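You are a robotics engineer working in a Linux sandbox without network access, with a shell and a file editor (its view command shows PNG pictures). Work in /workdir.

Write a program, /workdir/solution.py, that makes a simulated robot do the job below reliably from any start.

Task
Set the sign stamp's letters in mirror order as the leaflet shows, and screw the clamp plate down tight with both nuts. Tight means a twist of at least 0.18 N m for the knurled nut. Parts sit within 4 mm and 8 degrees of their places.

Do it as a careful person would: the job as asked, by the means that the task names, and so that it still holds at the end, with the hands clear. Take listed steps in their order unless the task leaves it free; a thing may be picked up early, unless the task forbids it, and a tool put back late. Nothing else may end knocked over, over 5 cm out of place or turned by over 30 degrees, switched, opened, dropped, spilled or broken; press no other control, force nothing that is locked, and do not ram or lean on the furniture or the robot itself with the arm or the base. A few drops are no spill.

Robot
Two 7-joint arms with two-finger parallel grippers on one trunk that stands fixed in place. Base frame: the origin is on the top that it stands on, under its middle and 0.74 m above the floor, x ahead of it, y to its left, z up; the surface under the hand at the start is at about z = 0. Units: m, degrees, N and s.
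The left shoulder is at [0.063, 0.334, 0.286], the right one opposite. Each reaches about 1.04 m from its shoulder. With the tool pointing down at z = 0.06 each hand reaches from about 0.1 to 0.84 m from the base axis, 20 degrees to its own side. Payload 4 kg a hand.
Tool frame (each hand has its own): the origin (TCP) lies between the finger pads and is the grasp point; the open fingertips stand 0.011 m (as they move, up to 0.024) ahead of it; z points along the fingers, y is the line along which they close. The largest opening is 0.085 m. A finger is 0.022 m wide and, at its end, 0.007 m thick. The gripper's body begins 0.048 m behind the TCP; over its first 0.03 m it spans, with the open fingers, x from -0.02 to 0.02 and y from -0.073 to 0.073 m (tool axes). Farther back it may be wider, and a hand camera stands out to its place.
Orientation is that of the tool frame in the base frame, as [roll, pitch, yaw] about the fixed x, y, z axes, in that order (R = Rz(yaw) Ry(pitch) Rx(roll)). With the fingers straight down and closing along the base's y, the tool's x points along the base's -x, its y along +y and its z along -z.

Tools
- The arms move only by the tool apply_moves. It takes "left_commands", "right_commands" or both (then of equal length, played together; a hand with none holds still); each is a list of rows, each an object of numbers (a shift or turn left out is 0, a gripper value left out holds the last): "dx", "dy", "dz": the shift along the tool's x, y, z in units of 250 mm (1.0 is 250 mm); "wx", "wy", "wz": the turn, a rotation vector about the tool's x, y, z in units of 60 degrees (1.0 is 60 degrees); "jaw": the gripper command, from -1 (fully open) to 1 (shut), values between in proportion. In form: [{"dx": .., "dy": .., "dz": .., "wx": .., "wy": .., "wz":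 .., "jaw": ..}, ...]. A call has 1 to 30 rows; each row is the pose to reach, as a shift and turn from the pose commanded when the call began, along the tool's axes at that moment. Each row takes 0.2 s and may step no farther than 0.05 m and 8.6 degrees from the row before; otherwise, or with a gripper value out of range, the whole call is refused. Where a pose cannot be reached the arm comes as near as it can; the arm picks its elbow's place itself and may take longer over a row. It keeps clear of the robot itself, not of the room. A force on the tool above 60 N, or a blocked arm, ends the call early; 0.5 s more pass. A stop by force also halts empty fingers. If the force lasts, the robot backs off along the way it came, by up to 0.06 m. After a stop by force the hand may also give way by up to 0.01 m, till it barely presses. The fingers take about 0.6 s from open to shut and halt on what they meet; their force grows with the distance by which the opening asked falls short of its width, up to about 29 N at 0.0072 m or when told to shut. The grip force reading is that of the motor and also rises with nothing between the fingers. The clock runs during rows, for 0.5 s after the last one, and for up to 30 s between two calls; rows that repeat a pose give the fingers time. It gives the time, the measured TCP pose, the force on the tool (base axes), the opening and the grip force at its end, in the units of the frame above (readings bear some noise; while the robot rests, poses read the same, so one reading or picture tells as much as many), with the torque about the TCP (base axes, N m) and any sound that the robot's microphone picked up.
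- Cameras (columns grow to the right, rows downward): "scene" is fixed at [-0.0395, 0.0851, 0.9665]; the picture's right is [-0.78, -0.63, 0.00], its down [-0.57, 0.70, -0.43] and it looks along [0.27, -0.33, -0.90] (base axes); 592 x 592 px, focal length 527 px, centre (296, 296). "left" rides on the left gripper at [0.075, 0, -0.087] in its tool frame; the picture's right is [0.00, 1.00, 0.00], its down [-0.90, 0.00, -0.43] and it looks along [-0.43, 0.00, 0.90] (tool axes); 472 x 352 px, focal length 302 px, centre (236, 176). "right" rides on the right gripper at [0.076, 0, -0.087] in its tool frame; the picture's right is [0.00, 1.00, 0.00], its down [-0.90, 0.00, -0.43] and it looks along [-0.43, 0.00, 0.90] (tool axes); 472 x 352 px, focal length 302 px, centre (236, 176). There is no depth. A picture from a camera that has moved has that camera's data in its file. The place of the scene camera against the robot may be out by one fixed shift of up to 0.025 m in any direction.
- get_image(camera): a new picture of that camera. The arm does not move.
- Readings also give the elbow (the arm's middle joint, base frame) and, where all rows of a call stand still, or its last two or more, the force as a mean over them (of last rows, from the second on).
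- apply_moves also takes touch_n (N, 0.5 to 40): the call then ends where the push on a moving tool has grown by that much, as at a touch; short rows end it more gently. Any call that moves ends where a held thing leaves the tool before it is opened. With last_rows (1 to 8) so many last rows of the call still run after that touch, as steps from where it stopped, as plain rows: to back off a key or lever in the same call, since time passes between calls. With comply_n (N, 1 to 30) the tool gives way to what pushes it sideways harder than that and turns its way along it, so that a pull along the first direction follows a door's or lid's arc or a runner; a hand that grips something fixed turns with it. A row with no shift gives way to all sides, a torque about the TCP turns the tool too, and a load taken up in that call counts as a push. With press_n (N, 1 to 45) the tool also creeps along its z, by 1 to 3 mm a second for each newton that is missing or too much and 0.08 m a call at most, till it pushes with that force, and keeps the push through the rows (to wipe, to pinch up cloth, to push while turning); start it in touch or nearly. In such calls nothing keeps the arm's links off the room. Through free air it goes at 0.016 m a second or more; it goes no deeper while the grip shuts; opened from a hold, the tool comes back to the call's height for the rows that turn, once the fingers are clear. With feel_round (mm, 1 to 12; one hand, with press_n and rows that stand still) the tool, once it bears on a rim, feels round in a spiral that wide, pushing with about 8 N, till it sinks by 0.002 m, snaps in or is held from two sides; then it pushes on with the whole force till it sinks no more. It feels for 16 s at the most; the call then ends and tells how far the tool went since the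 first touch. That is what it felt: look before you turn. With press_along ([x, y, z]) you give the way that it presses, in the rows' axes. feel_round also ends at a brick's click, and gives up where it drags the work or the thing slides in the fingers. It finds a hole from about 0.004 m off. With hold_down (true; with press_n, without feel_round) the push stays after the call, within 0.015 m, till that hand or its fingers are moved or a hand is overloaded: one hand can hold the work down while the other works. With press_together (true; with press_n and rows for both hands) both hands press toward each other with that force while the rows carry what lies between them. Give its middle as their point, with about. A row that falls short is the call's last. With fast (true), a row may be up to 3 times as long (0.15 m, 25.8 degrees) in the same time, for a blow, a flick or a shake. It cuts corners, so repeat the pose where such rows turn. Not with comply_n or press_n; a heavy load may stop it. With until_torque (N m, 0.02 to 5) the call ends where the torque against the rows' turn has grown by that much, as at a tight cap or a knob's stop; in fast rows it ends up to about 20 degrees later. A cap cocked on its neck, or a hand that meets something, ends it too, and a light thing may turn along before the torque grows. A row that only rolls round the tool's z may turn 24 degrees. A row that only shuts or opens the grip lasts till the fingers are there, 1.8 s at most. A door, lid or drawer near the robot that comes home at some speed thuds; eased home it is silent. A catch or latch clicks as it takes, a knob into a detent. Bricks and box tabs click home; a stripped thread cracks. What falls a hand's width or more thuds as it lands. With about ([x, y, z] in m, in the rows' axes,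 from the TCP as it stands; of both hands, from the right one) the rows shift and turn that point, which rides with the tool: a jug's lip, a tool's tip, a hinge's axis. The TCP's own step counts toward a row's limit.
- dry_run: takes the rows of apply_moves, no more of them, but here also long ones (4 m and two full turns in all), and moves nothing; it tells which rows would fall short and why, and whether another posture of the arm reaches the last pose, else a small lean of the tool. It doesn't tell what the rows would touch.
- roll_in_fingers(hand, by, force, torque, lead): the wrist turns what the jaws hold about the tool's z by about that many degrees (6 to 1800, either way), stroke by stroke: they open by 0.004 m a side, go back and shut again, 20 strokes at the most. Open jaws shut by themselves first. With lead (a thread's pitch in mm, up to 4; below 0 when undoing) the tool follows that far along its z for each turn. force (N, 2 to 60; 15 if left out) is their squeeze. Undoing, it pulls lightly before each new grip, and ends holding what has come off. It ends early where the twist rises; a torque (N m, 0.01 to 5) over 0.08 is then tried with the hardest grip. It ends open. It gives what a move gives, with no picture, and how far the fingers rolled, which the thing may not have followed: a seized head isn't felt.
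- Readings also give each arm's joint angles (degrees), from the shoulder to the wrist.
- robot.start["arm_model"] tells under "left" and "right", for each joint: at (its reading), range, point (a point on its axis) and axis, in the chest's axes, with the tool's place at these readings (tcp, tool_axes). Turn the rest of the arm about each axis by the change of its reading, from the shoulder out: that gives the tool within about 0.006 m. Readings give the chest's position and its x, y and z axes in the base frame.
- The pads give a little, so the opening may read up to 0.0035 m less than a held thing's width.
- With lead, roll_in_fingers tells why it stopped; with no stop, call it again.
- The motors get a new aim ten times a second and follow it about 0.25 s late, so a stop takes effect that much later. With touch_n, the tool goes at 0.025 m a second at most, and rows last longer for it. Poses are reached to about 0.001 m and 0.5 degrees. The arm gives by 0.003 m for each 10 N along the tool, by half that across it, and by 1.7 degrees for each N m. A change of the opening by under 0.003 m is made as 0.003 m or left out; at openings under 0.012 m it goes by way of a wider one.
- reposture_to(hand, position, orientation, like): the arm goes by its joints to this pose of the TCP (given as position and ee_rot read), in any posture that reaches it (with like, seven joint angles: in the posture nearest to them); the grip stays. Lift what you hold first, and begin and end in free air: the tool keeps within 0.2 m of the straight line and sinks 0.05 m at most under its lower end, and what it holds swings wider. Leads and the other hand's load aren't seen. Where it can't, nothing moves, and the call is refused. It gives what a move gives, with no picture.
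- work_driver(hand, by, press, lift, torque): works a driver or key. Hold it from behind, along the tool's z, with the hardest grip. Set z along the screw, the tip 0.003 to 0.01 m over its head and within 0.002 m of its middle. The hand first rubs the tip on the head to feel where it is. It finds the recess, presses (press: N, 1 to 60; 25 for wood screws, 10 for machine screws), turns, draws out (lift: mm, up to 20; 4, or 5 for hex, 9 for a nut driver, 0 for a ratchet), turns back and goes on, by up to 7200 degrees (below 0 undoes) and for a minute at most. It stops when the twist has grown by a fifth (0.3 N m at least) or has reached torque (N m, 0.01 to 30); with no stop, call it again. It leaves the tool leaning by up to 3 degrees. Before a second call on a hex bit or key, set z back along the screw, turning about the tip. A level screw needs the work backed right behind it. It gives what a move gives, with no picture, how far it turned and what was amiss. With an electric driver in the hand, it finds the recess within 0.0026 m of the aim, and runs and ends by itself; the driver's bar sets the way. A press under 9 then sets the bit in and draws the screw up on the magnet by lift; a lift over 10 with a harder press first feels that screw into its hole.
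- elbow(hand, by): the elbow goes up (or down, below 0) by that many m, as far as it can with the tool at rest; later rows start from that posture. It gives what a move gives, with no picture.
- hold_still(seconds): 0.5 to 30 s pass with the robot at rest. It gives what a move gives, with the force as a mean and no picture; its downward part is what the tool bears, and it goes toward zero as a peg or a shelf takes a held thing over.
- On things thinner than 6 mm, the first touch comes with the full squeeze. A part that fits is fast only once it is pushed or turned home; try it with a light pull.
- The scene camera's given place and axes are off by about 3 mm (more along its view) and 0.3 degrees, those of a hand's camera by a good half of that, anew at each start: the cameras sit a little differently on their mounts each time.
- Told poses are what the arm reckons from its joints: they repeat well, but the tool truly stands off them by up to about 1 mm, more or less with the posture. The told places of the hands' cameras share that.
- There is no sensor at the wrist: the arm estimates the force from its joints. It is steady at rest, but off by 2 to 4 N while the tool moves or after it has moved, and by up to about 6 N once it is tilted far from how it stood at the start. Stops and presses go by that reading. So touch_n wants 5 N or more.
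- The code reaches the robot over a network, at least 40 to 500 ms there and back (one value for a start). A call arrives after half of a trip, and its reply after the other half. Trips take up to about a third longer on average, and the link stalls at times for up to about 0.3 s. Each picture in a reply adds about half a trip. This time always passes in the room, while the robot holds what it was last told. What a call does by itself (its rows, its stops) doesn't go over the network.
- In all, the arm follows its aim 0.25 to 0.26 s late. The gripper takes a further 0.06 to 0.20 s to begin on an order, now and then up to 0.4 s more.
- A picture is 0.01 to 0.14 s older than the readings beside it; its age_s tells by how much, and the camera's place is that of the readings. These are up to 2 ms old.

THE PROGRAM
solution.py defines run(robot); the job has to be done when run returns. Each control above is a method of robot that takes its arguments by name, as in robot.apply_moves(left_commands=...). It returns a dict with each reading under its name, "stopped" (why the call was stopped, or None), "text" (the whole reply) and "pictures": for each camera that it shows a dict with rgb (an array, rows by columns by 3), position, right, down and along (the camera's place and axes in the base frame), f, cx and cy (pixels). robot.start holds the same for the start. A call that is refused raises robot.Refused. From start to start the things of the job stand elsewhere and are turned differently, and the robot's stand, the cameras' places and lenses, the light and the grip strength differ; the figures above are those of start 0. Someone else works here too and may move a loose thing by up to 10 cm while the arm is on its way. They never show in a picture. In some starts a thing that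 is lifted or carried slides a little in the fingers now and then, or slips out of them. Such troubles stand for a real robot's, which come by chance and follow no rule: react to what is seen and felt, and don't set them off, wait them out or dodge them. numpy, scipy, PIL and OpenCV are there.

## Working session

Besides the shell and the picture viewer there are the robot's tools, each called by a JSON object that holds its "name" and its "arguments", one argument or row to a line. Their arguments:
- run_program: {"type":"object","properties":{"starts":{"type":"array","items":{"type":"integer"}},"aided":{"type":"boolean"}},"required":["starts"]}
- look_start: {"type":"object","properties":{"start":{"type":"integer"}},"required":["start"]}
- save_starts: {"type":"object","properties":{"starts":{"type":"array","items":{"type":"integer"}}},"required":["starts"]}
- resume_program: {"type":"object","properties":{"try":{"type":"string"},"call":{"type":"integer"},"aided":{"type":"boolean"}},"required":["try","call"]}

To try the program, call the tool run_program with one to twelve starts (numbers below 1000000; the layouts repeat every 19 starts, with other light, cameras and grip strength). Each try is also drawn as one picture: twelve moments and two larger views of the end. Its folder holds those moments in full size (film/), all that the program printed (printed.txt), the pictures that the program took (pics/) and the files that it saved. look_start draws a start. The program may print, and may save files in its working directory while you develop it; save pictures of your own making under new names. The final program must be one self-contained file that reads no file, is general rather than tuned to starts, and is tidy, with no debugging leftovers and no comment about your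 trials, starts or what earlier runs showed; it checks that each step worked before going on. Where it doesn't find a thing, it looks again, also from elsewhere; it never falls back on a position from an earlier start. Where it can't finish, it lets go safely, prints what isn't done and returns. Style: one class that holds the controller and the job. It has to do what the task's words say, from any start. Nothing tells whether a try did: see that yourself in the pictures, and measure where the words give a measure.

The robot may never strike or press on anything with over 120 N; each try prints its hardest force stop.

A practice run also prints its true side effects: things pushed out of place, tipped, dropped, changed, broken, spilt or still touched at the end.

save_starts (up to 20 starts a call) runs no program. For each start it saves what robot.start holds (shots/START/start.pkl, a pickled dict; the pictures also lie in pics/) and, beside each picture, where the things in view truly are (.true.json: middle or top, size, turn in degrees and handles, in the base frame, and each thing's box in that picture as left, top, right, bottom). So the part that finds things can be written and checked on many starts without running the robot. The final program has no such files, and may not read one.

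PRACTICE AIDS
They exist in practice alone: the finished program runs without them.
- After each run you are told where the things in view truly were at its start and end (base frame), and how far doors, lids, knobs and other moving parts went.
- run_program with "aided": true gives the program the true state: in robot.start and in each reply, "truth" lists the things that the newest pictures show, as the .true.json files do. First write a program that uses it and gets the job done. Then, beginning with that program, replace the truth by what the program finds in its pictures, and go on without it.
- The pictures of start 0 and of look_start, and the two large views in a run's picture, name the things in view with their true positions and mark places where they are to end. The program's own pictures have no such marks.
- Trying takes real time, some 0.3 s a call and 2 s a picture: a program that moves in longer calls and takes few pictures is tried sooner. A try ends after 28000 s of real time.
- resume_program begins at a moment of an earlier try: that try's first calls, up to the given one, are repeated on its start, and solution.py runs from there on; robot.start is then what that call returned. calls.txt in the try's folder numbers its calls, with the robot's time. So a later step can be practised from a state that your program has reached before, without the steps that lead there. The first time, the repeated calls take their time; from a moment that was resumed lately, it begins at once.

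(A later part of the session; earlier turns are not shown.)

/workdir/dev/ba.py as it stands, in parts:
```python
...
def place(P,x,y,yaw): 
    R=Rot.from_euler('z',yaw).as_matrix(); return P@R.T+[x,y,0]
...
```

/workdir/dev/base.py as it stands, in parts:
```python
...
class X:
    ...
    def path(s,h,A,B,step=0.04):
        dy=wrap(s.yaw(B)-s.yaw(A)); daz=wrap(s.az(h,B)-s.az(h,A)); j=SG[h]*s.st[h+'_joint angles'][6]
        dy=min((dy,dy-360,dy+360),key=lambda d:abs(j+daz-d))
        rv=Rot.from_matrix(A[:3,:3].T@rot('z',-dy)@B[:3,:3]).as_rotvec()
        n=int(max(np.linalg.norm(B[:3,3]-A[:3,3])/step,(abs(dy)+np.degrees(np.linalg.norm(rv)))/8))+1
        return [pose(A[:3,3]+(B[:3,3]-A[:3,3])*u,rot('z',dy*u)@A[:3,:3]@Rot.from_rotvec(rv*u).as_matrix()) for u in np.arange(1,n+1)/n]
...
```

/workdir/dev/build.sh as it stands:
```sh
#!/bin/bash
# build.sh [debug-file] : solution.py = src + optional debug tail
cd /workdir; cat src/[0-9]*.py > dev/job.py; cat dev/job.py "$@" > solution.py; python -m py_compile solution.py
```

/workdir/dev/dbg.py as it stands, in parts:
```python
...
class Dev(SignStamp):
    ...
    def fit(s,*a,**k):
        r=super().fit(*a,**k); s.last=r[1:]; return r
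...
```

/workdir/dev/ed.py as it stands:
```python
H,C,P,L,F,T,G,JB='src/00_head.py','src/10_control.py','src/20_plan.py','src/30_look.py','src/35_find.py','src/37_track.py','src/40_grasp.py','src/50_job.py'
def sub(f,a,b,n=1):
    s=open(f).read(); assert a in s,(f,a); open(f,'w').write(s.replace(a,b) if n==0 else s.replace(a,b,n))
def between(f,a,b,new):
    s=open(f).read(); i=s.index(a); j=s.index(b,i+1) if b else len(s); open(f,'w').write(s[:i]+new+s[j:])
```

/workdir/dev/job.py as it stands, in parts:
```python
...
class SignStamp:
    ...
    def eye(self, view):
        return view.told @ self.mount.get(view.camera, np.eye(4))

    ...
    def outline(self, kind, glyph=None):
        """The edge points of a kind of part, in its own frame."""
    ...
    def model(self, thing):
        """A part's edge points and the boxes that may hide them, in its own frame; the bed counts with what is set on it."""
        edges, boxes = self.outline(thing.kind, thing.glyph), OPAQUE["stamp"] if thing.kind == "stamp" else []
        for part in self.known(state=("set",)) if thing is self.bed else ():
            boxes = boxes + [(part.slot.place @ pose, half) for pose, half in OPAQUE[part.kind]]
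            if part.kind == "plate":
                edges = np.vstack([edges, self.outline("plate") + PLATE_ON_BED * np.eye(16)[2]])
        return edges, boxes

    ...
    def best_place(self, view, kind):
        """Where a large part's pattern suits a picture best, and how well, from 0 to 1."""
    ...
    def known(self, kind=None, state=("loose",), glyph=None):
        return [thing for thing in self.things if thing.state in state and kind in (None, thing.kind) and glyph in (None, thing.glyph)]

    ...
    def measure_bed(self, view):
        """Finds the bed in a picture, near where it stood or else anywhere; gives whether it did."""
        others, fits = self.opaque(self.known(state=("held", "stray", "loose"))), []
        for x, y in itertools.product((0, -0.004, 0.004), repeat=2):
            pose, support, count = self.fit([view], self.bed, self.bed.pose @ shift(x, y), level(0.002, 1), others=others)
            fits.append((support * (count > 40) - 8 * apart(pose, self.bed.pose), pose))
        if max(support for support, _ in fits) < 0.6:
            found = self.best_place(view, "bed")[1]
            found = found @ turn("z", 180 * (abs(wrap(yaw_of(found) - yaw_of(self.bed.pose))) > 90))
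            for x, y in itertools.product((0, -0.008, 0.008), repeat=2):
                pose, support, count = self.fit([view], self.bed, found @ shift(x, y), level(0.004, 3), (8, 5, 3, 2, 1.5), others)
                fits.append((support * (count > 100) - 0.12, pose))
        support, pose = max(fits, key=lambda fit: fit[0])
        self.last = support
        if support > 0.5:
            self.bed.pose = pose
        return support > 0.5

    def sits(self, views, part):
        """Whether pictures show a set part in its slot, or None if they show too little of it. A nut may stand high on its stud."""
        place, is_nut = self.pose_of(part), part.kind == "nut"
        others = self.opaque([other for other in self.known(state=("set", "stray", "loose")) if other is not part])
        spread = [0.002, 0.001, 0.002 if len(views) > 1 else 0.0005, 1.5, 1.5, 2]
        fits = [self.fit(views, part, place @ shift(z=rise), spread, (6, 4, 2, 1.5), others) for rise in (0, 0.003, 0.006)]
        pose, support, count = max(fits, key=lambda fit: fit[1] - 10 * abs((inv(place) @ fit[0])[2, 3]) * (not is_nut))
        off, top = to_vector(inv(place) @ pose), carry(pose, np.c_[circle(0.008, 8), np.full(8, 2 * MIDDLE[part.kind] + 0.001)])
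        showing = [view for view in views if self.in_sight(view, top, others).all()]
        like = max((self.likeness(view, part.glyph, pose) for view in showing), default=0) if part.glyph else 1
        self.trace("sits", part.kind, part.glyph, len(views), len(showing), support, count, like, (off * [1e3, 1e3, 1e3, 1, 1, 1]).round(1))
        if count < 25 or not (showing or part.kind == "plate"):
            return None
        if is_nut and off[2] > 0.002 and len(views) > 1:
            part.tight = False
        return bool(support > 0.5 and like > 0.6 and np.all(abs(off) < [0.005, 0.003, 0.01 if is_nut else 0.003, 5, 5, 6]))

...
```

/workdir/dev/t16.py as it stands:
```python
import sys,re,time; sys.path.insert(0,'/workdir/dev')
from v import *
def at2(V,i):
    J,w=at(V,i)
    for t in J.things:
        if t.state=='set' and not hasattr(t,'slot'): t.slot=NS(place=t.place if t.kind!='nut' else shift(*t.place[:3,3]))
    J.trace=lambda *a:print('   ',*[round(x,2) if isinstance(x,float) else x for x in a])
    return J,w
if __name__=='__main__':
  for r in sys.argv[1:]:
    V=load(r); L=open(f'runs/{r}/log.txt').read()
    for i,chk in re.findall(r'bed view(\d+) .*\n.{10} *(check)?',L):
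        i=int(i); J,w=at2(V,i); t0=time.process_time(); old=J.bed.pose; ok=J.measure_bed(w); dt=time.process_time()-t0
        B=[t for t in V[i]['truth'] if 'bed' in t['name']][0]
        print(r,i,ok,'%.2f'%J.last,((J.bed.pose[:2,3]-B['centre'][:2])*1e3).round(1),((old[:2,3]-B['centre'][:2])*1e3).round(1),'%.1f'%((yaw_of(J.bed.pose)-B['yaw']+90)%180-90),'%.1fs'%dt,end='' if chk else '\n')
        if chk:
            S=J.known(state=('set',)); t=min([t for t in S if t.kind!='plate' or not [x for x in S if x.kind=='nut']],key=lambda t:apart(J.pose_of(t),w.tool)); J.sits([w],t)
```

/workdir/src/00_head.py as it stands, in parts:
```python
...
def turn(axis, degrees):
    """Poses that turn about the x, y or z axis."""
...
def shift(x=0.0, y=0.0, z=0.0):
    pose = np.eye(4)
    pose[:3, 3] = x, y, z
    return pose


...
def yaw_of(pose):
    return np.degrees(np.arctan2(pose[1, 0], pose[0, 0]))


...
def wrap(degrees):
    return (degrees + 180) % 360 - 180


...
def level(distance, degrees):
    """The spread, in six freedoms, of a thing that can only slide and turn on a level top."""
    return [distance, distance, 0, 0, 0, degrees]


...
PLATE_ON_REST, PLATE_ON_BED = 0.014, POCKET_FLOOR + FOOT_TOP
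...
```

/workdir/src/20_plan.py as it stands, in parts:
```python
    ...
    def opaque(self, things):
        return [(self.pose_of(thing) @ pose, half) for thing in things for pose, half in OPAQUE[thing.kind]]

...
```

View /workdir/dev/a.png

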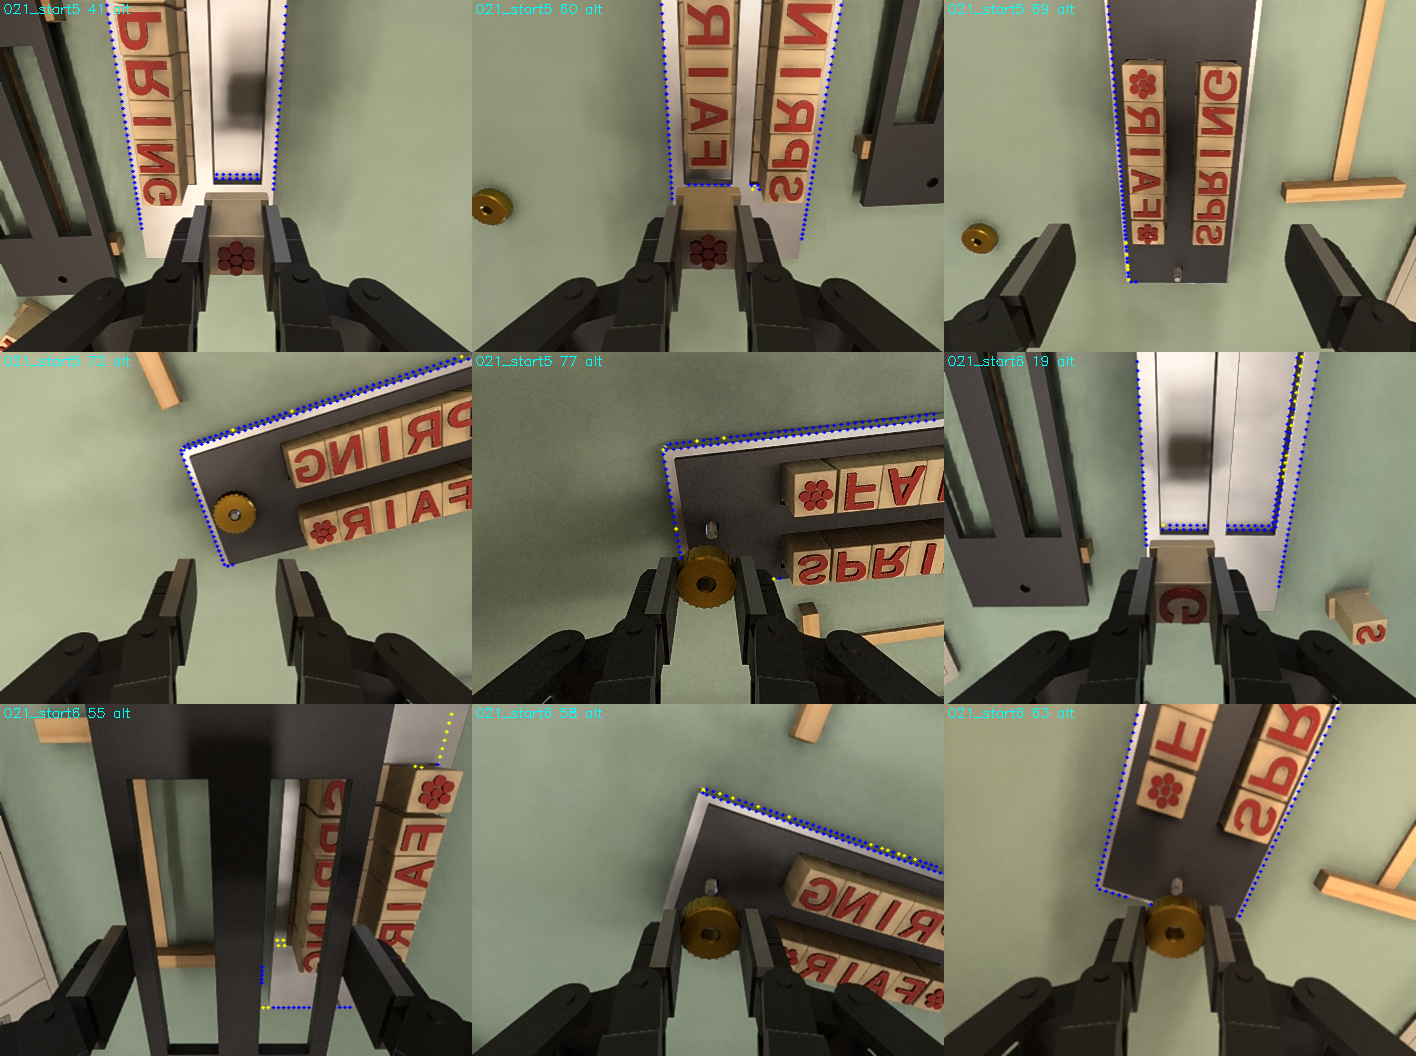

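```bash
cd /workdir && python - <<'EOF'
import sys; sys.path.insert(0,'/workdir/dev')
from ed import *
sub(L,'''            if part.kind == "plate":
                edges = np.vstack([edges, self.outline("plate") + PLATE_ON_BED * np.eye(16)[2]])
''','''            more = self.outline(part.kind, part.glyph)
            more = more if part.kind == "plate" else more[more[:, 15] == 2][::7]
            edges = np.vstack([edges, more + np.r_[part.slot.place[:3, 3], np.zeros(13)]])
''')
between(JB,'        others, fits = self.opaque','    def sits(','''        others = self.opaque(self.known(state=("held", "stray", "loose")))
        pose, support, count = self.fit([view], self.bed, self.bed.pose, level(0.002, 1), others=others)
        if support < 0.8:
            found, bar = self.best_place(view, "bed")[1], support + 0.12
            found = found @ turn("z", 180 * (abs(wrap(yaw_of(found) - yaw_of(self.bed.pose))) > 90))
            for guess, x, y in itertools.product((self.bed.pose, found), (0, -0.005, 0.005), (0, -0.005, 0.005)):
                other = self.fit([view], self.bed, guess @ shift(x, y), level(0.003, 2), (6, 4, 2, 1.5), others)
                if other[1] > max(bar, support) and other[2] > max(0.6 * count * (guess is not found), 80):
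                    pose, support, count = other
        self.last = support, count
        if support > 0.55 and count > 40:
            self.bed.pose = pose
        return support > 0.55 and count > 40

''')
sub(JB,'''        fits = [self.fit(views, part, place @ shift(z=rise), spread, (6, 4, 2, 1.5), others) for rise in (0, 0.003, 0.006)]
        pose, support, count = max(fits, key=lambda fit: fit[1] - 10 * abs((inv(place) @ fit[0])[2, 3]) * (not is_nut))
''','''        rises = (0, 0.005) if is_nut or len(views) > 1 else (0,)
        fits = [self.fit(views, part, place @ shift(z=rise), spread, (6, 4, 2, 1.5), others) for rise in rises]
        pose, support, count = max(fits, key=lambda fit: fit[1])
''')
sub('dev/t16.py',"'%.2f'%J.last","'%.2f %d'%J.last")
EOF
bash dev/build.sh dev/dbg.py; python dev/t16.py 021_start5 021_start6 | cut -c1-66
```

```text
021_start5 20 True 0.89 132 [ 0.2 -0.5] [1.6 1.6] 0.3 0.0s
021_start5 21 True 0.98 166 [ 0.1 -0.6] [ 0.2 -0.5] 0.2 0.0s    si
021_start5 23 True 0.77 141 [1.4 1. ] [ 0.1 -0.7] 0.2 0.7s
021_start5 24 True 0.87 184 [ 0.2 -0.1] [1.4 1. ] 0.3 0.0s    sits
021_start5 26 True 0.88 153 [1.5 1.4] [0.3 0. ] 0.3 0.0s
021_start5 27 True 0.98 202 [2.  1.9] [1.6 1.5] 0.1 0.0s    sits s
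021_start5 29 True 0.89 137 [1.7 2.2] [2.1 2. ] 0.2 0.0s
021_start5 30 True 0.98 186 [0.8 1.4] [1.7 2.2] 0.1 0.0s    sits s
021_start5 32 True 0.89 169 [1.7 1. ] [1.2 1.8] 0.3 0.0s
021_start5 33 True 0.90 203 [1.8 0.5] [1.5 0.9] 0.2 0.0s    sits s
021_start5 38 True 0.77 170 [ 0.6 -0.2] [1.7 0.4] 0.4 0.8s
021_start5 39 True 0.85 178 [ 0.7 -0.4] [ 0.6 -0.2] 0.3 0.1s    si
021_start5 41 True 0.88 115 [0.8 1. ] [ 0.8 -0.3] 0.1 0.0s
021_start5 42 True 0.93 120 [0.7 0.9] [0.9 1.1] 0.2 0.1s    sits s
021_start5 44 True 0.92 118 [1.  1.3] [1.1 1.3] 0.1 0.1s
021_start5 45 True 0.88 139 [1.2 1. ] [1.2 1.5] 0.2 0.1s    sits s
021_start5 47 True 0.88 112 [1.3 1.2] [1.7 1.4] 0.1 0.1s
021_start5 48 True 0.87 141 [0.8 1. ] [1.7 1.6] 0.1 0.1s    sits s
021_start5 50 True 0.89 120 [1.6 1. ] [1.  1.1] 0.2 0.1s
021_start5 51 True 0.92 122 [1.4 0.9] [1.6 0.9] 0.2 0.1s
021_start5 52 True 0.96 152 [1.8 1.1] [1.3 0.8] 0.2 0.1s    sits s
021_start5 54 True 0.93 128 [1.9 0.4] [1.7 0.9] 0.1 0.1s
021_start5 55 True 0.92 161 [2.2 1.1] [1.8 0.2] 0.1 0.1s    sits s
021_start5 60 True 0.90 137 [1.6 0.6] [2.3 1.1] 0.2 0.1s
021_start5 61 True 0.92 135 [1.9 0.4] [1.5 0.6] 0.2 0.1s
021_start5 62 True 0.95 138 [2.  0.6] [1.9 0.5] 0.2 0.1s
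021_start5 65 True 0.92 138 [1.3 0.7] [2.1 0.7] 0.1 0.1s
021_start5 66 True 0.94 143 [1.5 0.9] [1.3 0.7] 0.2 0.1s    sits s
021_start5 68 True 0.83 155 [1.6 1. ] [1.4 0.8] 0.3 0.1s
021_start5 69 True 0.87 374 [1.3 2. ] [ 6.4 -2.2] 0.7 1.0s    sits
021_start5 71 True 0.69 219 [1.3 1.9] [1.7 2.1] 0.8 1.0s
021_start5 72 True 0.85 281 [0.9 1.5] [-0.3  0.4] 0.1 0.1s    sits
021_start5 77 True 0.72 229 [-2.5 -2.7] [-1.8 -1. ] 0.0 1.0s
021_start5 78 True 0.90 204 [ 0.5 -0.3] [0.5 0.1] 0.2 0.1s    sits
021_start6 19 True 0.85 140 [1.7 0.8] [2.1 0.8] 0.1 0.0s
021_start6 20 True 0.93 150 [0.8 1.2] [0.7 0.8] 0.0 0.0s    sits s
021_start6 22 True 0.89 146 [1.7 1.2] [0.8 1.3] 0.1 0.0s
021_start6 23 True 0.96 174 [1.4 1.2] [1.7 1.2] 0.0 0.0s    sits s
021_start6 25 True 0.93 148 [1.3 0.9] [1.4 1.2] 0.1 0.0s
021_start6 26 True 0.95 186 [1.3 1.3] [1.3 0.3] 0.0 0.0s    sits s
021_start6 28 True 0.89 133 [0.9 1.6] [1.4 1.4] 0.0 0.0s
021_start6 29 True 0.98 182 [0.6 0.8] [0.9 1.6] 0.1 0.0s    sits s
021_start6 31 True 0.96 140 [0.9 1.4] [0.7 1.6] 0.0 0.0s
021_start6 32 True 0.99 188 [0.9 0.8] [0.9 1.7] 0.1 0.0s    sits s
021_start6 34 True 0.93 165 [-0.5  0.3] [0.9 1.9] -0.0 0.0s
021_start6 35 True 0.93 202 [-0.7 -0.7] [-0.5  0.3] -0.0 0.0s    s
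021_start6 37 True 0.99 132 [-0.5 -0.4] [-0.6  0.5] -0.0 0.0s
021_start6 38 True 0.97 135 [-0.6 -0.2] [-0.5 -0.4] -0.0 0.1s    s
021_start6 40 True 0.98 120 [-0.6 -0.2] [-0.6 -0.6] -0.0 0.1s
021_start6 41 True 0.97 141 [-0.4 -0.3] [-0.6 -0.5] -0.0 0.1s    s
021_start6 43 True 0.97 118 [-0.6 -0.4] [-0.4 -0.6] -0.0 0.1s
021_start6 44 True 0.98 148 [-0.7 -0.3] [-0.6 -0.8] -0.1 0.1s    s
021_start6 46 True 0.97 121 [-0.5 -0.2] [-0.7 -0.5] -0.1 0.1s
021_start6 47 True 0.93 160 [-0.5 -0. ] [-0.5 -0.4] 0.0 0.1s    si
021_start6 49 True 0.89 122 [1.1 1.2] [-0.5 -0.1] 0.1 0.1s
021_start6 50 True 0.91 154 [1.1 0.8] [1.2 1.5] 0.1 0.1s    sits s
021_start6 52 True 0.89 123 [1.3 1.5] [1.2 1.9] 0.1 0.1s
021_start6 53 True 0.87 159 [1.6 0.8] [1.3 1.6] 0.1 0.1s    sits s
021_start6 55 True 0.75 163 [0.8 0.6] [1.6 1.6] 0.2 0.8s
021_start6 56 True 0.97 389 [ 1.5 -0.2] [0.8 1.4] 0.1 0.1s    sits
021_start6 58 True 0.80 171 [1.7 0.3] [1.4 1.3] 0.2 1.0s
021_start6 59 True 0.91 195 [ 1.7 -0.3] [ 1.4 -0.4] 0.5 0.1s    si
021_start6 61 True 0.90 174 [ 0.1 -0.9] [1.8 0.3] 0.5 0.1s
021_start6 62 True 0.95 213 [ 0.  -0.8] [1.8 0.3] 0.5 0.1s
021_start6 63 True 0.91 171 [ 0.2 -1.2] [0.1 3. ] 0.5 1.0s
021_start6 64 True 0.75 285 [-0.3 -0.6] [-1.4  0.8] -0.3 1.0s    s
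```

```bash
cd /workdir && sed -i 's/== 2\]\[::7\]/== 2][::3]/' src/30_look.py && sed -i 's/support + 0.12/support + 0.08/; s/if support < 0.8:/if support < 0.85:/' src/50_job.py && bash dev/build.sh dev/dbg.py; python dev/t16.py 021_start5 021_start6 022_start4 022_start7 022_start10 > /tmp/o; awk '{print}' /tmp/o | cut -c1-64 | awk 'NR%1==0' | grep -E "start5 (2[0-4]|38|41|44|6[0-9]|7.) |start6 (19|2[02]|5.|6.) |022" ; grep -o "sits.*" /tmp/o | awk '{print $6}' | sort -n | head -4 | tr '\n' ' '
```

```text
021_start5 20 True 0.89 132 [ 0.2 -0.5] [1.6 1.6] 0.3 0.0s
021_start5 21 True 0.97 172 [ 0.2 -0.6] [ 0.2 -0.5] 0.2 0.0s    
021_start5 23 True 0.77 141 [1.4 1. ] [ 0.1 -0.7] 0.2 0.7s
021_start5 24 True 0.91 203 [ 0.  -0.2] [1.4 1. ] 0.2 0.0s    si
021_start5 38 True 0.79 199 [ 0.6 -0.2] [1.7 0.4] 0.4 0.8s
021_start5 41 True 0.88 160 [0.8 1. ] [ 0.8 -0.3] 0.1 0.0s
021_start5 44 True 0.91 169 [0.9 1.4] [1.1 1.3] 0.1 0.1s
021_start5 60 True 0.93 225 [1.6 0.7] [2.3 1.1] 0.2 0.1s
021_start5 61 True 0.96 219 [1.8 0.4] [1.5 0.6] 0.2 0.1s
021_start5 62 True 0.94 226 [2.  0.6] [1.9 0.5] 0.2 0.1s
021_start5 65 True 0.94 222 [1.3 0.7] [2.1 0.7] 0.2 0.1s
021_start5 66 True 0.95 234 [1.5 0.9] [1.3 0.7] 0.2 0.1s    sits
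021_start5 68 True 0.83 225 [1.6 0.9] [1.4 0.8] 0.3 0.9s
021_start5 69 True 0.90 484 [1.2 1.9] [ 6.4 -2.2] 0.6 1.1s    si
021_start5 71 True 0.72 254 [1.3 1.9] [1.7 2.1] 0.8 1.0s
021_start5 72 True 0.90 365 [0.9 1.5] [-0.3  0.4] 0.0 0.1s    si
021_start5 77 True 0.76 276 [0.7 0.4] [-1.8 -1. ] 0.0 1.1s
021_start5 78 True 0.84 245 [ 0.2 -0.5] [0.5 0.1] 0.2 1.1s    si
021_start6 19 True 0.85 140 [1.7 0.8] [2.1 0.8] 0.1 0.0s
021_start6 20 True 0.91 158 [0.8 0.8] [0.7 0.8] 0.0 0.0s    sits
021_start6 22 True 0.89 153 [1.7 1. ] [0.8 1.3] 0.1 0.0s
021_start6 50 True 0.90 215 [1.1 0.8] [1.2 1.5] 0.1 0.1s    sits
021_start6 52 True 0.86 161 [1.2 0.9] [1.2 1.9] 0.2 0.1s
021_start6 53 True 0.90 215 [1.5 0.6] [1.3 1.6] 0.1 0.1s    sits
021_start6 55 True 0.76 225 [0.8 0.6] [1.6 1.6] 0.2 0.9s
021_start6 56 True 0.97 485 [ 1.4 -0.3] [0.8 1.4] 0.1 0.1s    si
021_start6 58 True 0.84 212 [1.7 0.2] [1.4 1.3] 0.3 1.0s
021_start6 59 True 0.85 236 [ 1.7 -0.4] [ 1.4 -0.4] 0.5 1.1s    
021_start6 61 True 0.89 212 [ 0.1 -1.1] [1.8 0.3] 0.5 1.0s
021_start6 62 True 0.96 257 [-0. -1.] [1.8 0.3] 0.5 0.1s
021_start6 63 True 0.90 213 [ 0.2 -1.3] [0.1 3. ] 0.5 1.0s
021_start6 64 True 0.70 355 [-0.3 -0.8] [-1.4  0.8] -0.3 1.1s   
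022_start4 19 True 0.85 149 [0.5 0. ] [-1.1 -0.8] 0.0 0.7s
022_start4 20 True 0.86 183 [ 0.4 -0.1] [0.5 0. ] -0.0 0.0s    s
022_start4 22 True 0.99 147 [-1.1 -0.5] [ 0.4 -0.1] -0.1 0.0s
022_start4 23 True 0.93 204 [-1.6 -1. ] [-1.1 -0.5] -0.2 0.0s   
022_start4 25 True 0.99 143 [-1.5 -0.5] [-1.7 -0.4] -0.1 0.0s
022_start4 26 True 0.91 215 [-1.4 -1. ] [-1.5 -0.5] -0.1 0.0s   
022_start7 20 True 0.95 146 [ 0.6 -1.3] [ 0.9 -1.1] 0.4 0.0s
022_start7 21 True 0.91 161 [ 0.7 -0.8] [ 0.6 -1.3] 0.4 0.0s    
022_start7 24 True 0.97 145 [ 0.4 -0.8] [ 0.6 -0.6] 0.4 0.0s
022_start7 25 True 0.94 191 [ 0.7 -1.5] [ 0.4 -0.8] 0.4 0.0s    
022_start7 27 True 0.99 138 [ 0.6 -0.7] [ 0.5 -0.8] 0.3 0.0s
022_start7 28 True 0.90 205 [ 0.9 -2. ] [ 0.6 -0.7] 0.4 0.0s    
022_start10 18 True 1.00 154 [0.6 0.2] [-0.  -0.5] 0.1 0.0s
022_start10 19 True 0.98 190 [-0.5 -0. ] [-0.4  0.2] 0.1 0.0s   
022_start10 21 True 0.90 145 [-0.7 -0. ] [-0.5  0. ] -0.1 0.0s
022_start10 22 True 0.93 198 [-1.  -0.6] [-0.7 -0. ] -0.1 0.0s  
022_start10 24 True 0.93 168 [-1.2 -0.7] [-1.  -0.3] 0.0 0.0s
022_start10 25 True 0.96 214 [-1.1 -0.4] [-1.2 -0.9] -0.1 0.0s  
0.66 0.79 0.79 0.79 
```

{"name": "run_program", "arguments": {
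  "starts": [3,4,1,8],
  "aided": true
}}

```text
start 3: the program ran to its end; ended at 1034 s after 653 calls; force stops 0; side effects: none; picture: runs/023_start3/film.png
truly, at the start (base frame, m): type bed middle [0.246, 0.003, 0.018], turned -92.0 degrees; letter s stamp middle [0.146, -0.052, 0.019], turned -1.0 degrees; letter p stamp middle [0.098, 0.035, 0.019], turned -88.0 degrees; letter r stamp middle [0.288, -0.177, 0.019], turned -53.0 degrees; letter i stamp middle [0.011, 0.217, 0.019], turned 87.0 degrees; letter n stamp middle [0.408, -0.301, 0.019], turned -164.0 degrees; letter g stamp middle [0.133, 0.082, 0.019], turned -176.0 degrees; daisy stamp middle [0.389, 0.134, 0.019], turned 65.0 degrees; letter f stamp middle [0.334, 0.188, 0.019], turned -4.0 degrees; letter a stamp middle [0.214, 0.213, 0.019], turned -10.0 degrees; letter i stamp middle [0.232, 0.318, 0.019], turned -125.0 degrees; letter r stamp middle [0.333, -0.249, 0.019], turned 81.0 degrees; daisy stamp middle [0.172, -0.159, 0.019], turned 163.0 degrees; clamp plate middle [0.394, -0.043, 0.017], turned -88.0 degrees; knurled nut middle [0.387, 0.39, 0.005], turned -153.0 degrees; knurled nut middle [0.245, -0.328, 0.005], turned -11.0 degrees
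truly, at the end (base frame, m): type bed middle [0.247, 0.002, 0.018], turned -93.0 degrees; letter s stamp middle [0.266, -0.049, 0.029], turned -93.0 degrees; letter p stamp middle [0.267, -0.028, 0.029], turned -93.0 degrees; letter r stamp middle [0.267, -0.008, 0.029], turned -93.0 degrees; letter i stamp middle [0.226, 0.011, 0.029], turned 87.0 degrees; letter n stamp middle [0.269, 0.031, 0.029], turned -93.0 degrees; letter g stamp middle [0.27, 0.05, 0.029], turned -93.0 degrees; daisy stamp middle [0.228, 0.05, 0.029], turned 87.0 degrees; letter f stamp middle [0.225, -0.028, 0.029], turned -93.0 degrees; letter a stamp middle [0.225, -0.009, 0.029], turned -93.0 degrees; letter i stamp middle [0.268, 0.011, 0.029], turned -93.0 degrees; letter r stamp middle [0.227, 0.03, 0.029], turned -93.0 degrees; daisy stamp middle [0.224, -0.048, 0.029], turned 87.0 degrees; clamp plate middle [0.246, 0.001, 0.022], turned -93.0 degrees; knurled nut middle [0.243, -0.098, 0.03], turned -19.0 degrees; knurled nut middle [0.252, 0.102, 0.03], turned 39.0 degrees
Done: the letters are set, the plate is on and both nuts are tight.
end t 1033.8 cpu 39

start 4: the program ran to its end; ended at 2010 s after 1345 calls; force stops 0; side effects: none; picture: runs/023_start4/film.png
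truly, at the start (base frame, m): type bed middle [0.266, -0.021, 0.018], turned -85.0 degrees; letter s stamp middle [0.218, -0.255, 0.019], turned -34.0 degrees; letter p stamp middle [0.438, 0.196, 0.019], turned 113.0 degrees; letter r stamp middle [0.326, -0.188, 0.019], turned -70.0 degrees; letter i stamp middle [0.29, 0.243, 0.019], turned 49.0 degrees; letter n stamp middle [0.17, -0.164, 0.019], turned -24.0 degrees; letter g stamp middle [0.479, -0.283, 0.019], turned -57.0 degrees; letter a stamp middle [0.324, 0.165, 0.019], turned 116.0 degrees; letter r stamp middle [0.413, -0.262, 0.019], turned -177.0 degrees; daisy stamp middle [0.226, -0.412, 0.019], turned 72.0 degrees; clamp plate middle [0.415, -0.032, 0.017], turned -76.0 degrees; knurled nut middle [0.415, 0.146, 0.005], turned 49.0 degrees; knurled nut middle [0.308, -0.417, 0.005], turned -20.0 degrees; plate rest middle [0.415, -0.032, 0.007], turned -76.0 degrees; leaflet middle [0.605, -0.031, 0.133], turned -89.0 degrees; printed fair sign middle [0.596, -0.34, 0.001], turned -96.0 degrees
truly, at the end (base frame, m): type bed middle [0.265, -0.021, 0.018], turned -85.0 degrees; letter s stamp middle [0.286, -0.198, 0.019], turned -39.0 degrees; letter p stamp middle [0.289, -0.051, 0.03], turned -84.0 degrees; letter r stamp middle [0.287, -0.027, 0.03], turned -85.0 degrees; letter i stamp middle [0.244, -0.011, 0.03], turned -85.0 degrees; letter n stamp middle [0.284, 0.012, 0.03], turned 95.0 degrees; letter g stamp middle [0.282, 0.032, 0.03], turned -85.0 degrees; daisy stamp middle [0.241, 0.028, 0.03], turned 95.0 degrees; letter f stamp middle [0.247, -0.05, 0.03], turned -85.0 degrees; letter a stamp middle [0.245, -0.031, 0.03], turned -85.0 degrees; letter i stamp middle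 [0.285, -0.007, 0.03], turned 95.0 degrees; letter r stamp middle [0.242, 0.009, 0.03], turned -85.0 degrees; daisy stamp middle [0.358, -0.044, 0.019], turned -84.0 degrees; clamp plate middle [0.132, -0.07, 0.003], turned -85.0 degrees; knurled nut middle [0.415, 0.146, 0.005], turned 49.0 degrees; knurled nut middle [0.308, -0.417, 0.005], turned -20.0 degrees
Not done, since too much went wrong: the P stamp of the upper row is not in place; the S stamp of the upper row is not in place; the daisy stamp of the lower row is not in place; the clamp plate is not in place; the left nut is not in place; the right nut is not in place.
end t 2009.7 cpu 187

start 1: the program ran to its end; ended at 626 s after 415 calls; force stops 0; side effects: swift rack was pushed out of place; picture: runs/023_start1/film.png
truly, at the start (base frame, m): type bed middle [0.301, 0.153, 0.018], turned -88.0 degrees; letter s stamp middle [0.144, 0.01, 0.019], turned 55.0 degrees; letter p stamp middle [0.225, 0.414, 0.019], turned -96.0 degrees; letter r stamp middle [0.498, -0.137, 0.019], turned -48.0 degrees; letter i stamp middle [0.459, 0.349, 0.019], turned -88.0 degrees; letter n stamp middle [0.36, -0.121, 0.019], turned -171.0 degrees; letter g stamp middle [0.196, 0.046, 0.019], turned -34.0 degrees; daisy stamp middle [0.323, 0.385, 0.019], turned -161.0 degrees; letter f stamp middle [0.496, 0.45, 0.019], turned 66.0 degrees; letter a stamp middle [0.206, 0.244, 0.019], turned 127.0 degrees; letter i stamp middle [0.123, 0.419, 0.019], turned 134.0 degrees; letter r stamp middle [0.352, -0.237, 0.019], turned -123.0 degrees; daisy stamp middle [0.268, -0.088, 0.019], turned -32.0 degrees; clamp plate middle [0.449, 0.117, 0.017], turned -85.0 degrees; knurled nut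 middle [0.279, 0.313, 0.005], turned -111.0 degrees; knurled nut middle [0.189, 0.138, 0.005], turned -32.0 degrees
truly, at the end (base frame, m): type bed middle [0.301, 0.153, 0.018], turned -88.0 degrees; letter s stamp middle [0.324, 0.103, 0.03], turned -88.0 degrees; letter p stamp middle [0.323, 0.125, 0.03], turned -89.0 degrees; letter r stamp middle [0.279, 0.184, 0.03], turned -88.0 degrees; letter i stamp middle [0.322, 0.164, 0.03], turned 91.0 degrees; letter n stamp middle [0.322, 0.184, 0.03], turned -89.0 degrees; letter g stamp middle [0.321, 0.205, 0.03], turned -88.0 degrees; daisy stamp middle [0.323, 0.385, 0.019], turned -161.0 degrees; letter f stamp middle [0.496, 0.45, 0.019], turned 66.0 degrees; letter a stamp middle [0.206, 0.244, 0.019], turned 127.0 degrees; letter i stamp middle [0.107, 0.388, 0.01], turned -141.0 degrees; letter r stamp middle [0.322, 0.145, 0.03], turned -89.0 degrees; daisy stamp middle [0.279, 0.204, 0.03], turned 92.0 degrees; clamp plate middle [0.449, 0.117, 0.017], turned -85.0 degrees; knurled nut middle [0.279, 0.313, 0.005], turned -111.0 degrees; knurled nut middle [0.189, 0.138, 0.005], turned -32.0 degrees
Not done, since the I stamp of the lower row cannot be found: the I stamp of the lower row is not in place; the A stamp of the lower row is not in place; the F stamp of the lower row is not in place; the daisy stamp of the lower row is not in place; the clamp plate is not in place; the left nut is not in place; the right nut is not in place.
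end t 626.2 cpu 38

start 8: the program ran to its end; ended at 986 s after 618 calls; force stops 0; side effects: none; picture: runs/023_start8/film.png
truly, at the start (base frame, m): type bed middle [0.22, 0.061, 0.018], turned 102.0 degrees; letter s stamp middle [0.261, -0.119, 0.019], turned -104.0 degrees; letter r stamp middle [0.122, -0.126, 0.019], turned 112.0 degrees; letter i stamp middle [0.322, 0.403, 0.019], turned -88.0 degrees; letter n stamp middle [0.328, -0.125, 0.019], turned -81.0 degrees; letter g stamp middle [0.152, -0.181, 0.019], turned 74.0 degrees; daisy stamp middle [0.065, 0.418, 0.019], turned 150.0 degrees; letter f stamp middle [0.246, 0.4, 0.019], turned 86.0 degrees; letter a stamp middle [0.327, 0.331, 0.019], turned -165.0 degrees; letter i stamp middle [0.276, 0.348, 0.019], turned -33.0 degrees; letter r stamp middle [0.338, -0.064, 0.019], turned 12.0 degrees; daisy stamp middle [0.328, -0.247, 0.019], turned 35.0 degrees; clamp plate middle [0.371, 0.11, 0.017], turned -90.0 degrees; knurled nut middle [0.403, -0.031, 0.005], turned 40.0 degrees; knurled nut middle [0.302, -0.18, 0.005], turned 175.0 degrees; leaflet middle [0.563, 0.14, 0.133], turned -92.0 degrees
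truly, at the end (base frame, m): type bed middle [0.218, 0.061, 0.018], turned 102.0 degrees; letter s stamp middle [0.249, 0.018, 0.029], turned -78.0 degrees; daisy stamp middle [0.208, 0.01, 0.029], turned 102.0 degrees; letter f stamp middle [0.204, 0.029, 0.029], turned -78.0 degrees; letter a stamp middle [0.199, 0.048, 0.029], turned -78.0 degrees; letter i stamp middle [0.195, 0.067, 0.029], turned -78.0 degrees; letter r stamp middle [0.191, 0.087, 0.029], turned -78.0 degrees; clamp plate middle [0.218, 0.061, 0.022], turned -78.0 degrees; knurled nut middle [0.239, -0.036, 0.03], turned -100.0 degrees; yarn peg middle [0.286, 0.652, 0.056], turned 0.0 degrees; yarn peg middle [0.286, 0.697, 0.056], turned 0.0 degrees; yarn peg middle [0.286, 0.742, 0.056], turned 0.0 degrees; yarn peg middle [0.286, 0.787, 0.056], turned 0.0 degrees; peg block middle [0.286, 0.72, 0.01], turned -90.0 degrees; printed fair sign middle [0.546, -0.24, 0.001], turned -96.0 degrees
Done: the letters are set, the plate is on and both nuts are tight.
end t 985.7 cpu 19
```

```bash
cd /workdir && cat > dev/lg.sh <<'EOF'
#!/bin/bash
# lg.sh RUN [from] [count] : condensed log
grep -vE "elbow|park |stroke|touch_n.*[0-9]  $" runs/$1/log.txt | awk -v f=${2:-0} '$1>=f' | sed -E "s/stopped in row ([0-9]+) \(\w+ hand\): (.{30}).*/STOP \1 \2/" | cut -c1-${4:-170} | head -${3:-80}
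EOF
chmod +x dev/lg.sh; grep -nE "FAIL|forget|SOUND|unset|inspect" runs/023_start4/log.txt | cut -c1-130 | head -30; echo; grep -nE "FAIL|forget|SOUND|unset|inspect" runs/023_start1/log.txt | cut -c1-130| head -20;  echo; grep -nE "FAIL|forget|SOUND|unset|inspect" runs/023_start[38]/log.txt | cut -c1-130 | head -30
```

```text
150:288  460.3 DRY FAIL left [15.16, 0.31, 0.34, 99.84, -0.03, 0.2] [-73.55, 0.7, 0.04, 146.26, 0.0, -0.0]
151:289  460.3 DRY FAIL left [15.16, 0.31, 0.34, 99.84, -0.03, 0.2] [-73.55, 0.7, 0.04, 146.26, 0.0, -0.0]
154:293  465.8 DRY FAIL left [15.17, 0.31, 0.34, 99.93, -0.02, 0.1] [-73.55, 0.7, 0.04, 146.26, 0.0, -0.0]
155:294  465.8 DRY FAIL left [15.17, 0.31, 0.34, 99.93, -0.02, 0.1] [-73.55, 0.7, 0.04, 146.26, 0.0, -0.0]
156:294  465.8 FLY FAIL left P(0.2578 -0.3398 0.1010 y72.7 l0.0)
160:302  475.8 DRY FAIL left [15.04, 0.31, 0.34, 100.06, -0.02, 0.1] [-73.55, 0.7, 0.04, -34.06, -0.0, 0.0]
161:303  475.8 DRY FAIL left [15.04, 0.31, 0.34, 100.06, -0.02, 0.1] [-73.55, 0.7, 0.04, -34.06, -0.0, 0.0]
165:308  490.3 FLY FAIL left P(0.2579 -0.3402 0.1010 y-107.6 l0.0)
168:310  491.3  DRY FAIL left [-39.49, 0.46, 0.12, -42.38, -37.29, -22.96] [-39.49, 0.31, 0.34, -42.37, -0.0, 0.0]
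169:311  491.3  DRY FAIL left [-39.49, 0.46, 0.12, -42.38, -37.29, -22.96] [-39.49, 0.31, 0.34, -42.37, -0.0, 0.0]
171:313  492.7  DRY FAIL left [-39.51, 0.46, 0.12, -42.33, -37.21, -22.91] [-39.49, 0.31, 0.34, 0.0, -0.0, 0.0]
172:314  492.7  DRY FAIL left [-39.51, 0.46, 0.12, -42.33, -37.21, -22.91] [-39.49, 0.31, 0.34, 0.0, -0.0, 0.0]
174:316  494.1  DRY FAIL left [-39.49, 0.46, 0.12, -42.37, -37.28, -22.97] [-39.49, 0.31, 0.34, 100.0, 0.0, -0.0]
175:317  494.1  DRY FAIL left [-39.49, 0.46, 0.12, -42.37, -37.28, -22.97] [-39.49, 0.31, 0.34, 100.0, 0.0, -0.0]
177:319  495.5  DRY FAIL left [-39.51, 0.46, 0.12, -42.33, -37.21, -22.91] [-39.49, 0.31, 0.34, -100.0, 0.0, 0.0]
178:320  495.5  DRY FAIL left [-39.51, 0.46, 0.12, -42.33, -37.21, -22.91] [-39.49, 0.31, 0.34, -100.0, 0.0, 0.0]
201:361  558.7 inspect
242:403  684.6 FAILED seat_plate
249:415  696.8 forget plate:None:loose
253:419  703.2 inspect
272:430  720.2  unset stamp:R:set
273:430  720.2   forget stamp:R:set
288:458  759.4 inspect
307:482  796.5 inspect
319:492  812.5 forget stamp:A:loose
326:503  830.7 inspect
338:513  845.7 forget stamp:daisy:loose
342:517  850.8 inspect
354:527  863.7 forget stamp:None:stray
358:531  869.9 inspect

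40: 83  130.1  forget stamp:N:held
41: 85  132.8 FAILED take
133:248  387.9  forget stamp:I:held
134:248  387.9 FAILED take
166:321  489.4 forget stamp:None:stray

runs/023_start3/log.txt:162:313  478.4 FLY FAIL left P(0.1686 -0.1600 0.1010 y163.8 l0.0)
runs/023_start3/log.txt:178:337  511.9 inspect
runs/023_start3/log.txt:249:483  743.7  FLY FAIL left P(0.2437 -0.0983 0.0964 y-6.8 l0.0)
runs/023_start3/log.txt:250:483  743.7  forget nut:None:held
runs/023_start3/log.txt:251:483  743.7 FAILED seat_nut
runs/023_start3/log.txt:260:497  758.8  FLY FAIL left P(0.2432 -0.0983 0.0966 y-6.8 l0.0)
runs/023_start3/log.txt:261:497  758.8  forget nut:None:held
runs/023_start3/log.txt:262:497  758.8 FAILED seat_nut
runs/023_start3/log.txt:313:644 1018.2 inspect
runs/023_start8/log.txt:181:337  514.1 inspect
runs/023_start8/log.txt:287:609  972.9 inspect
```

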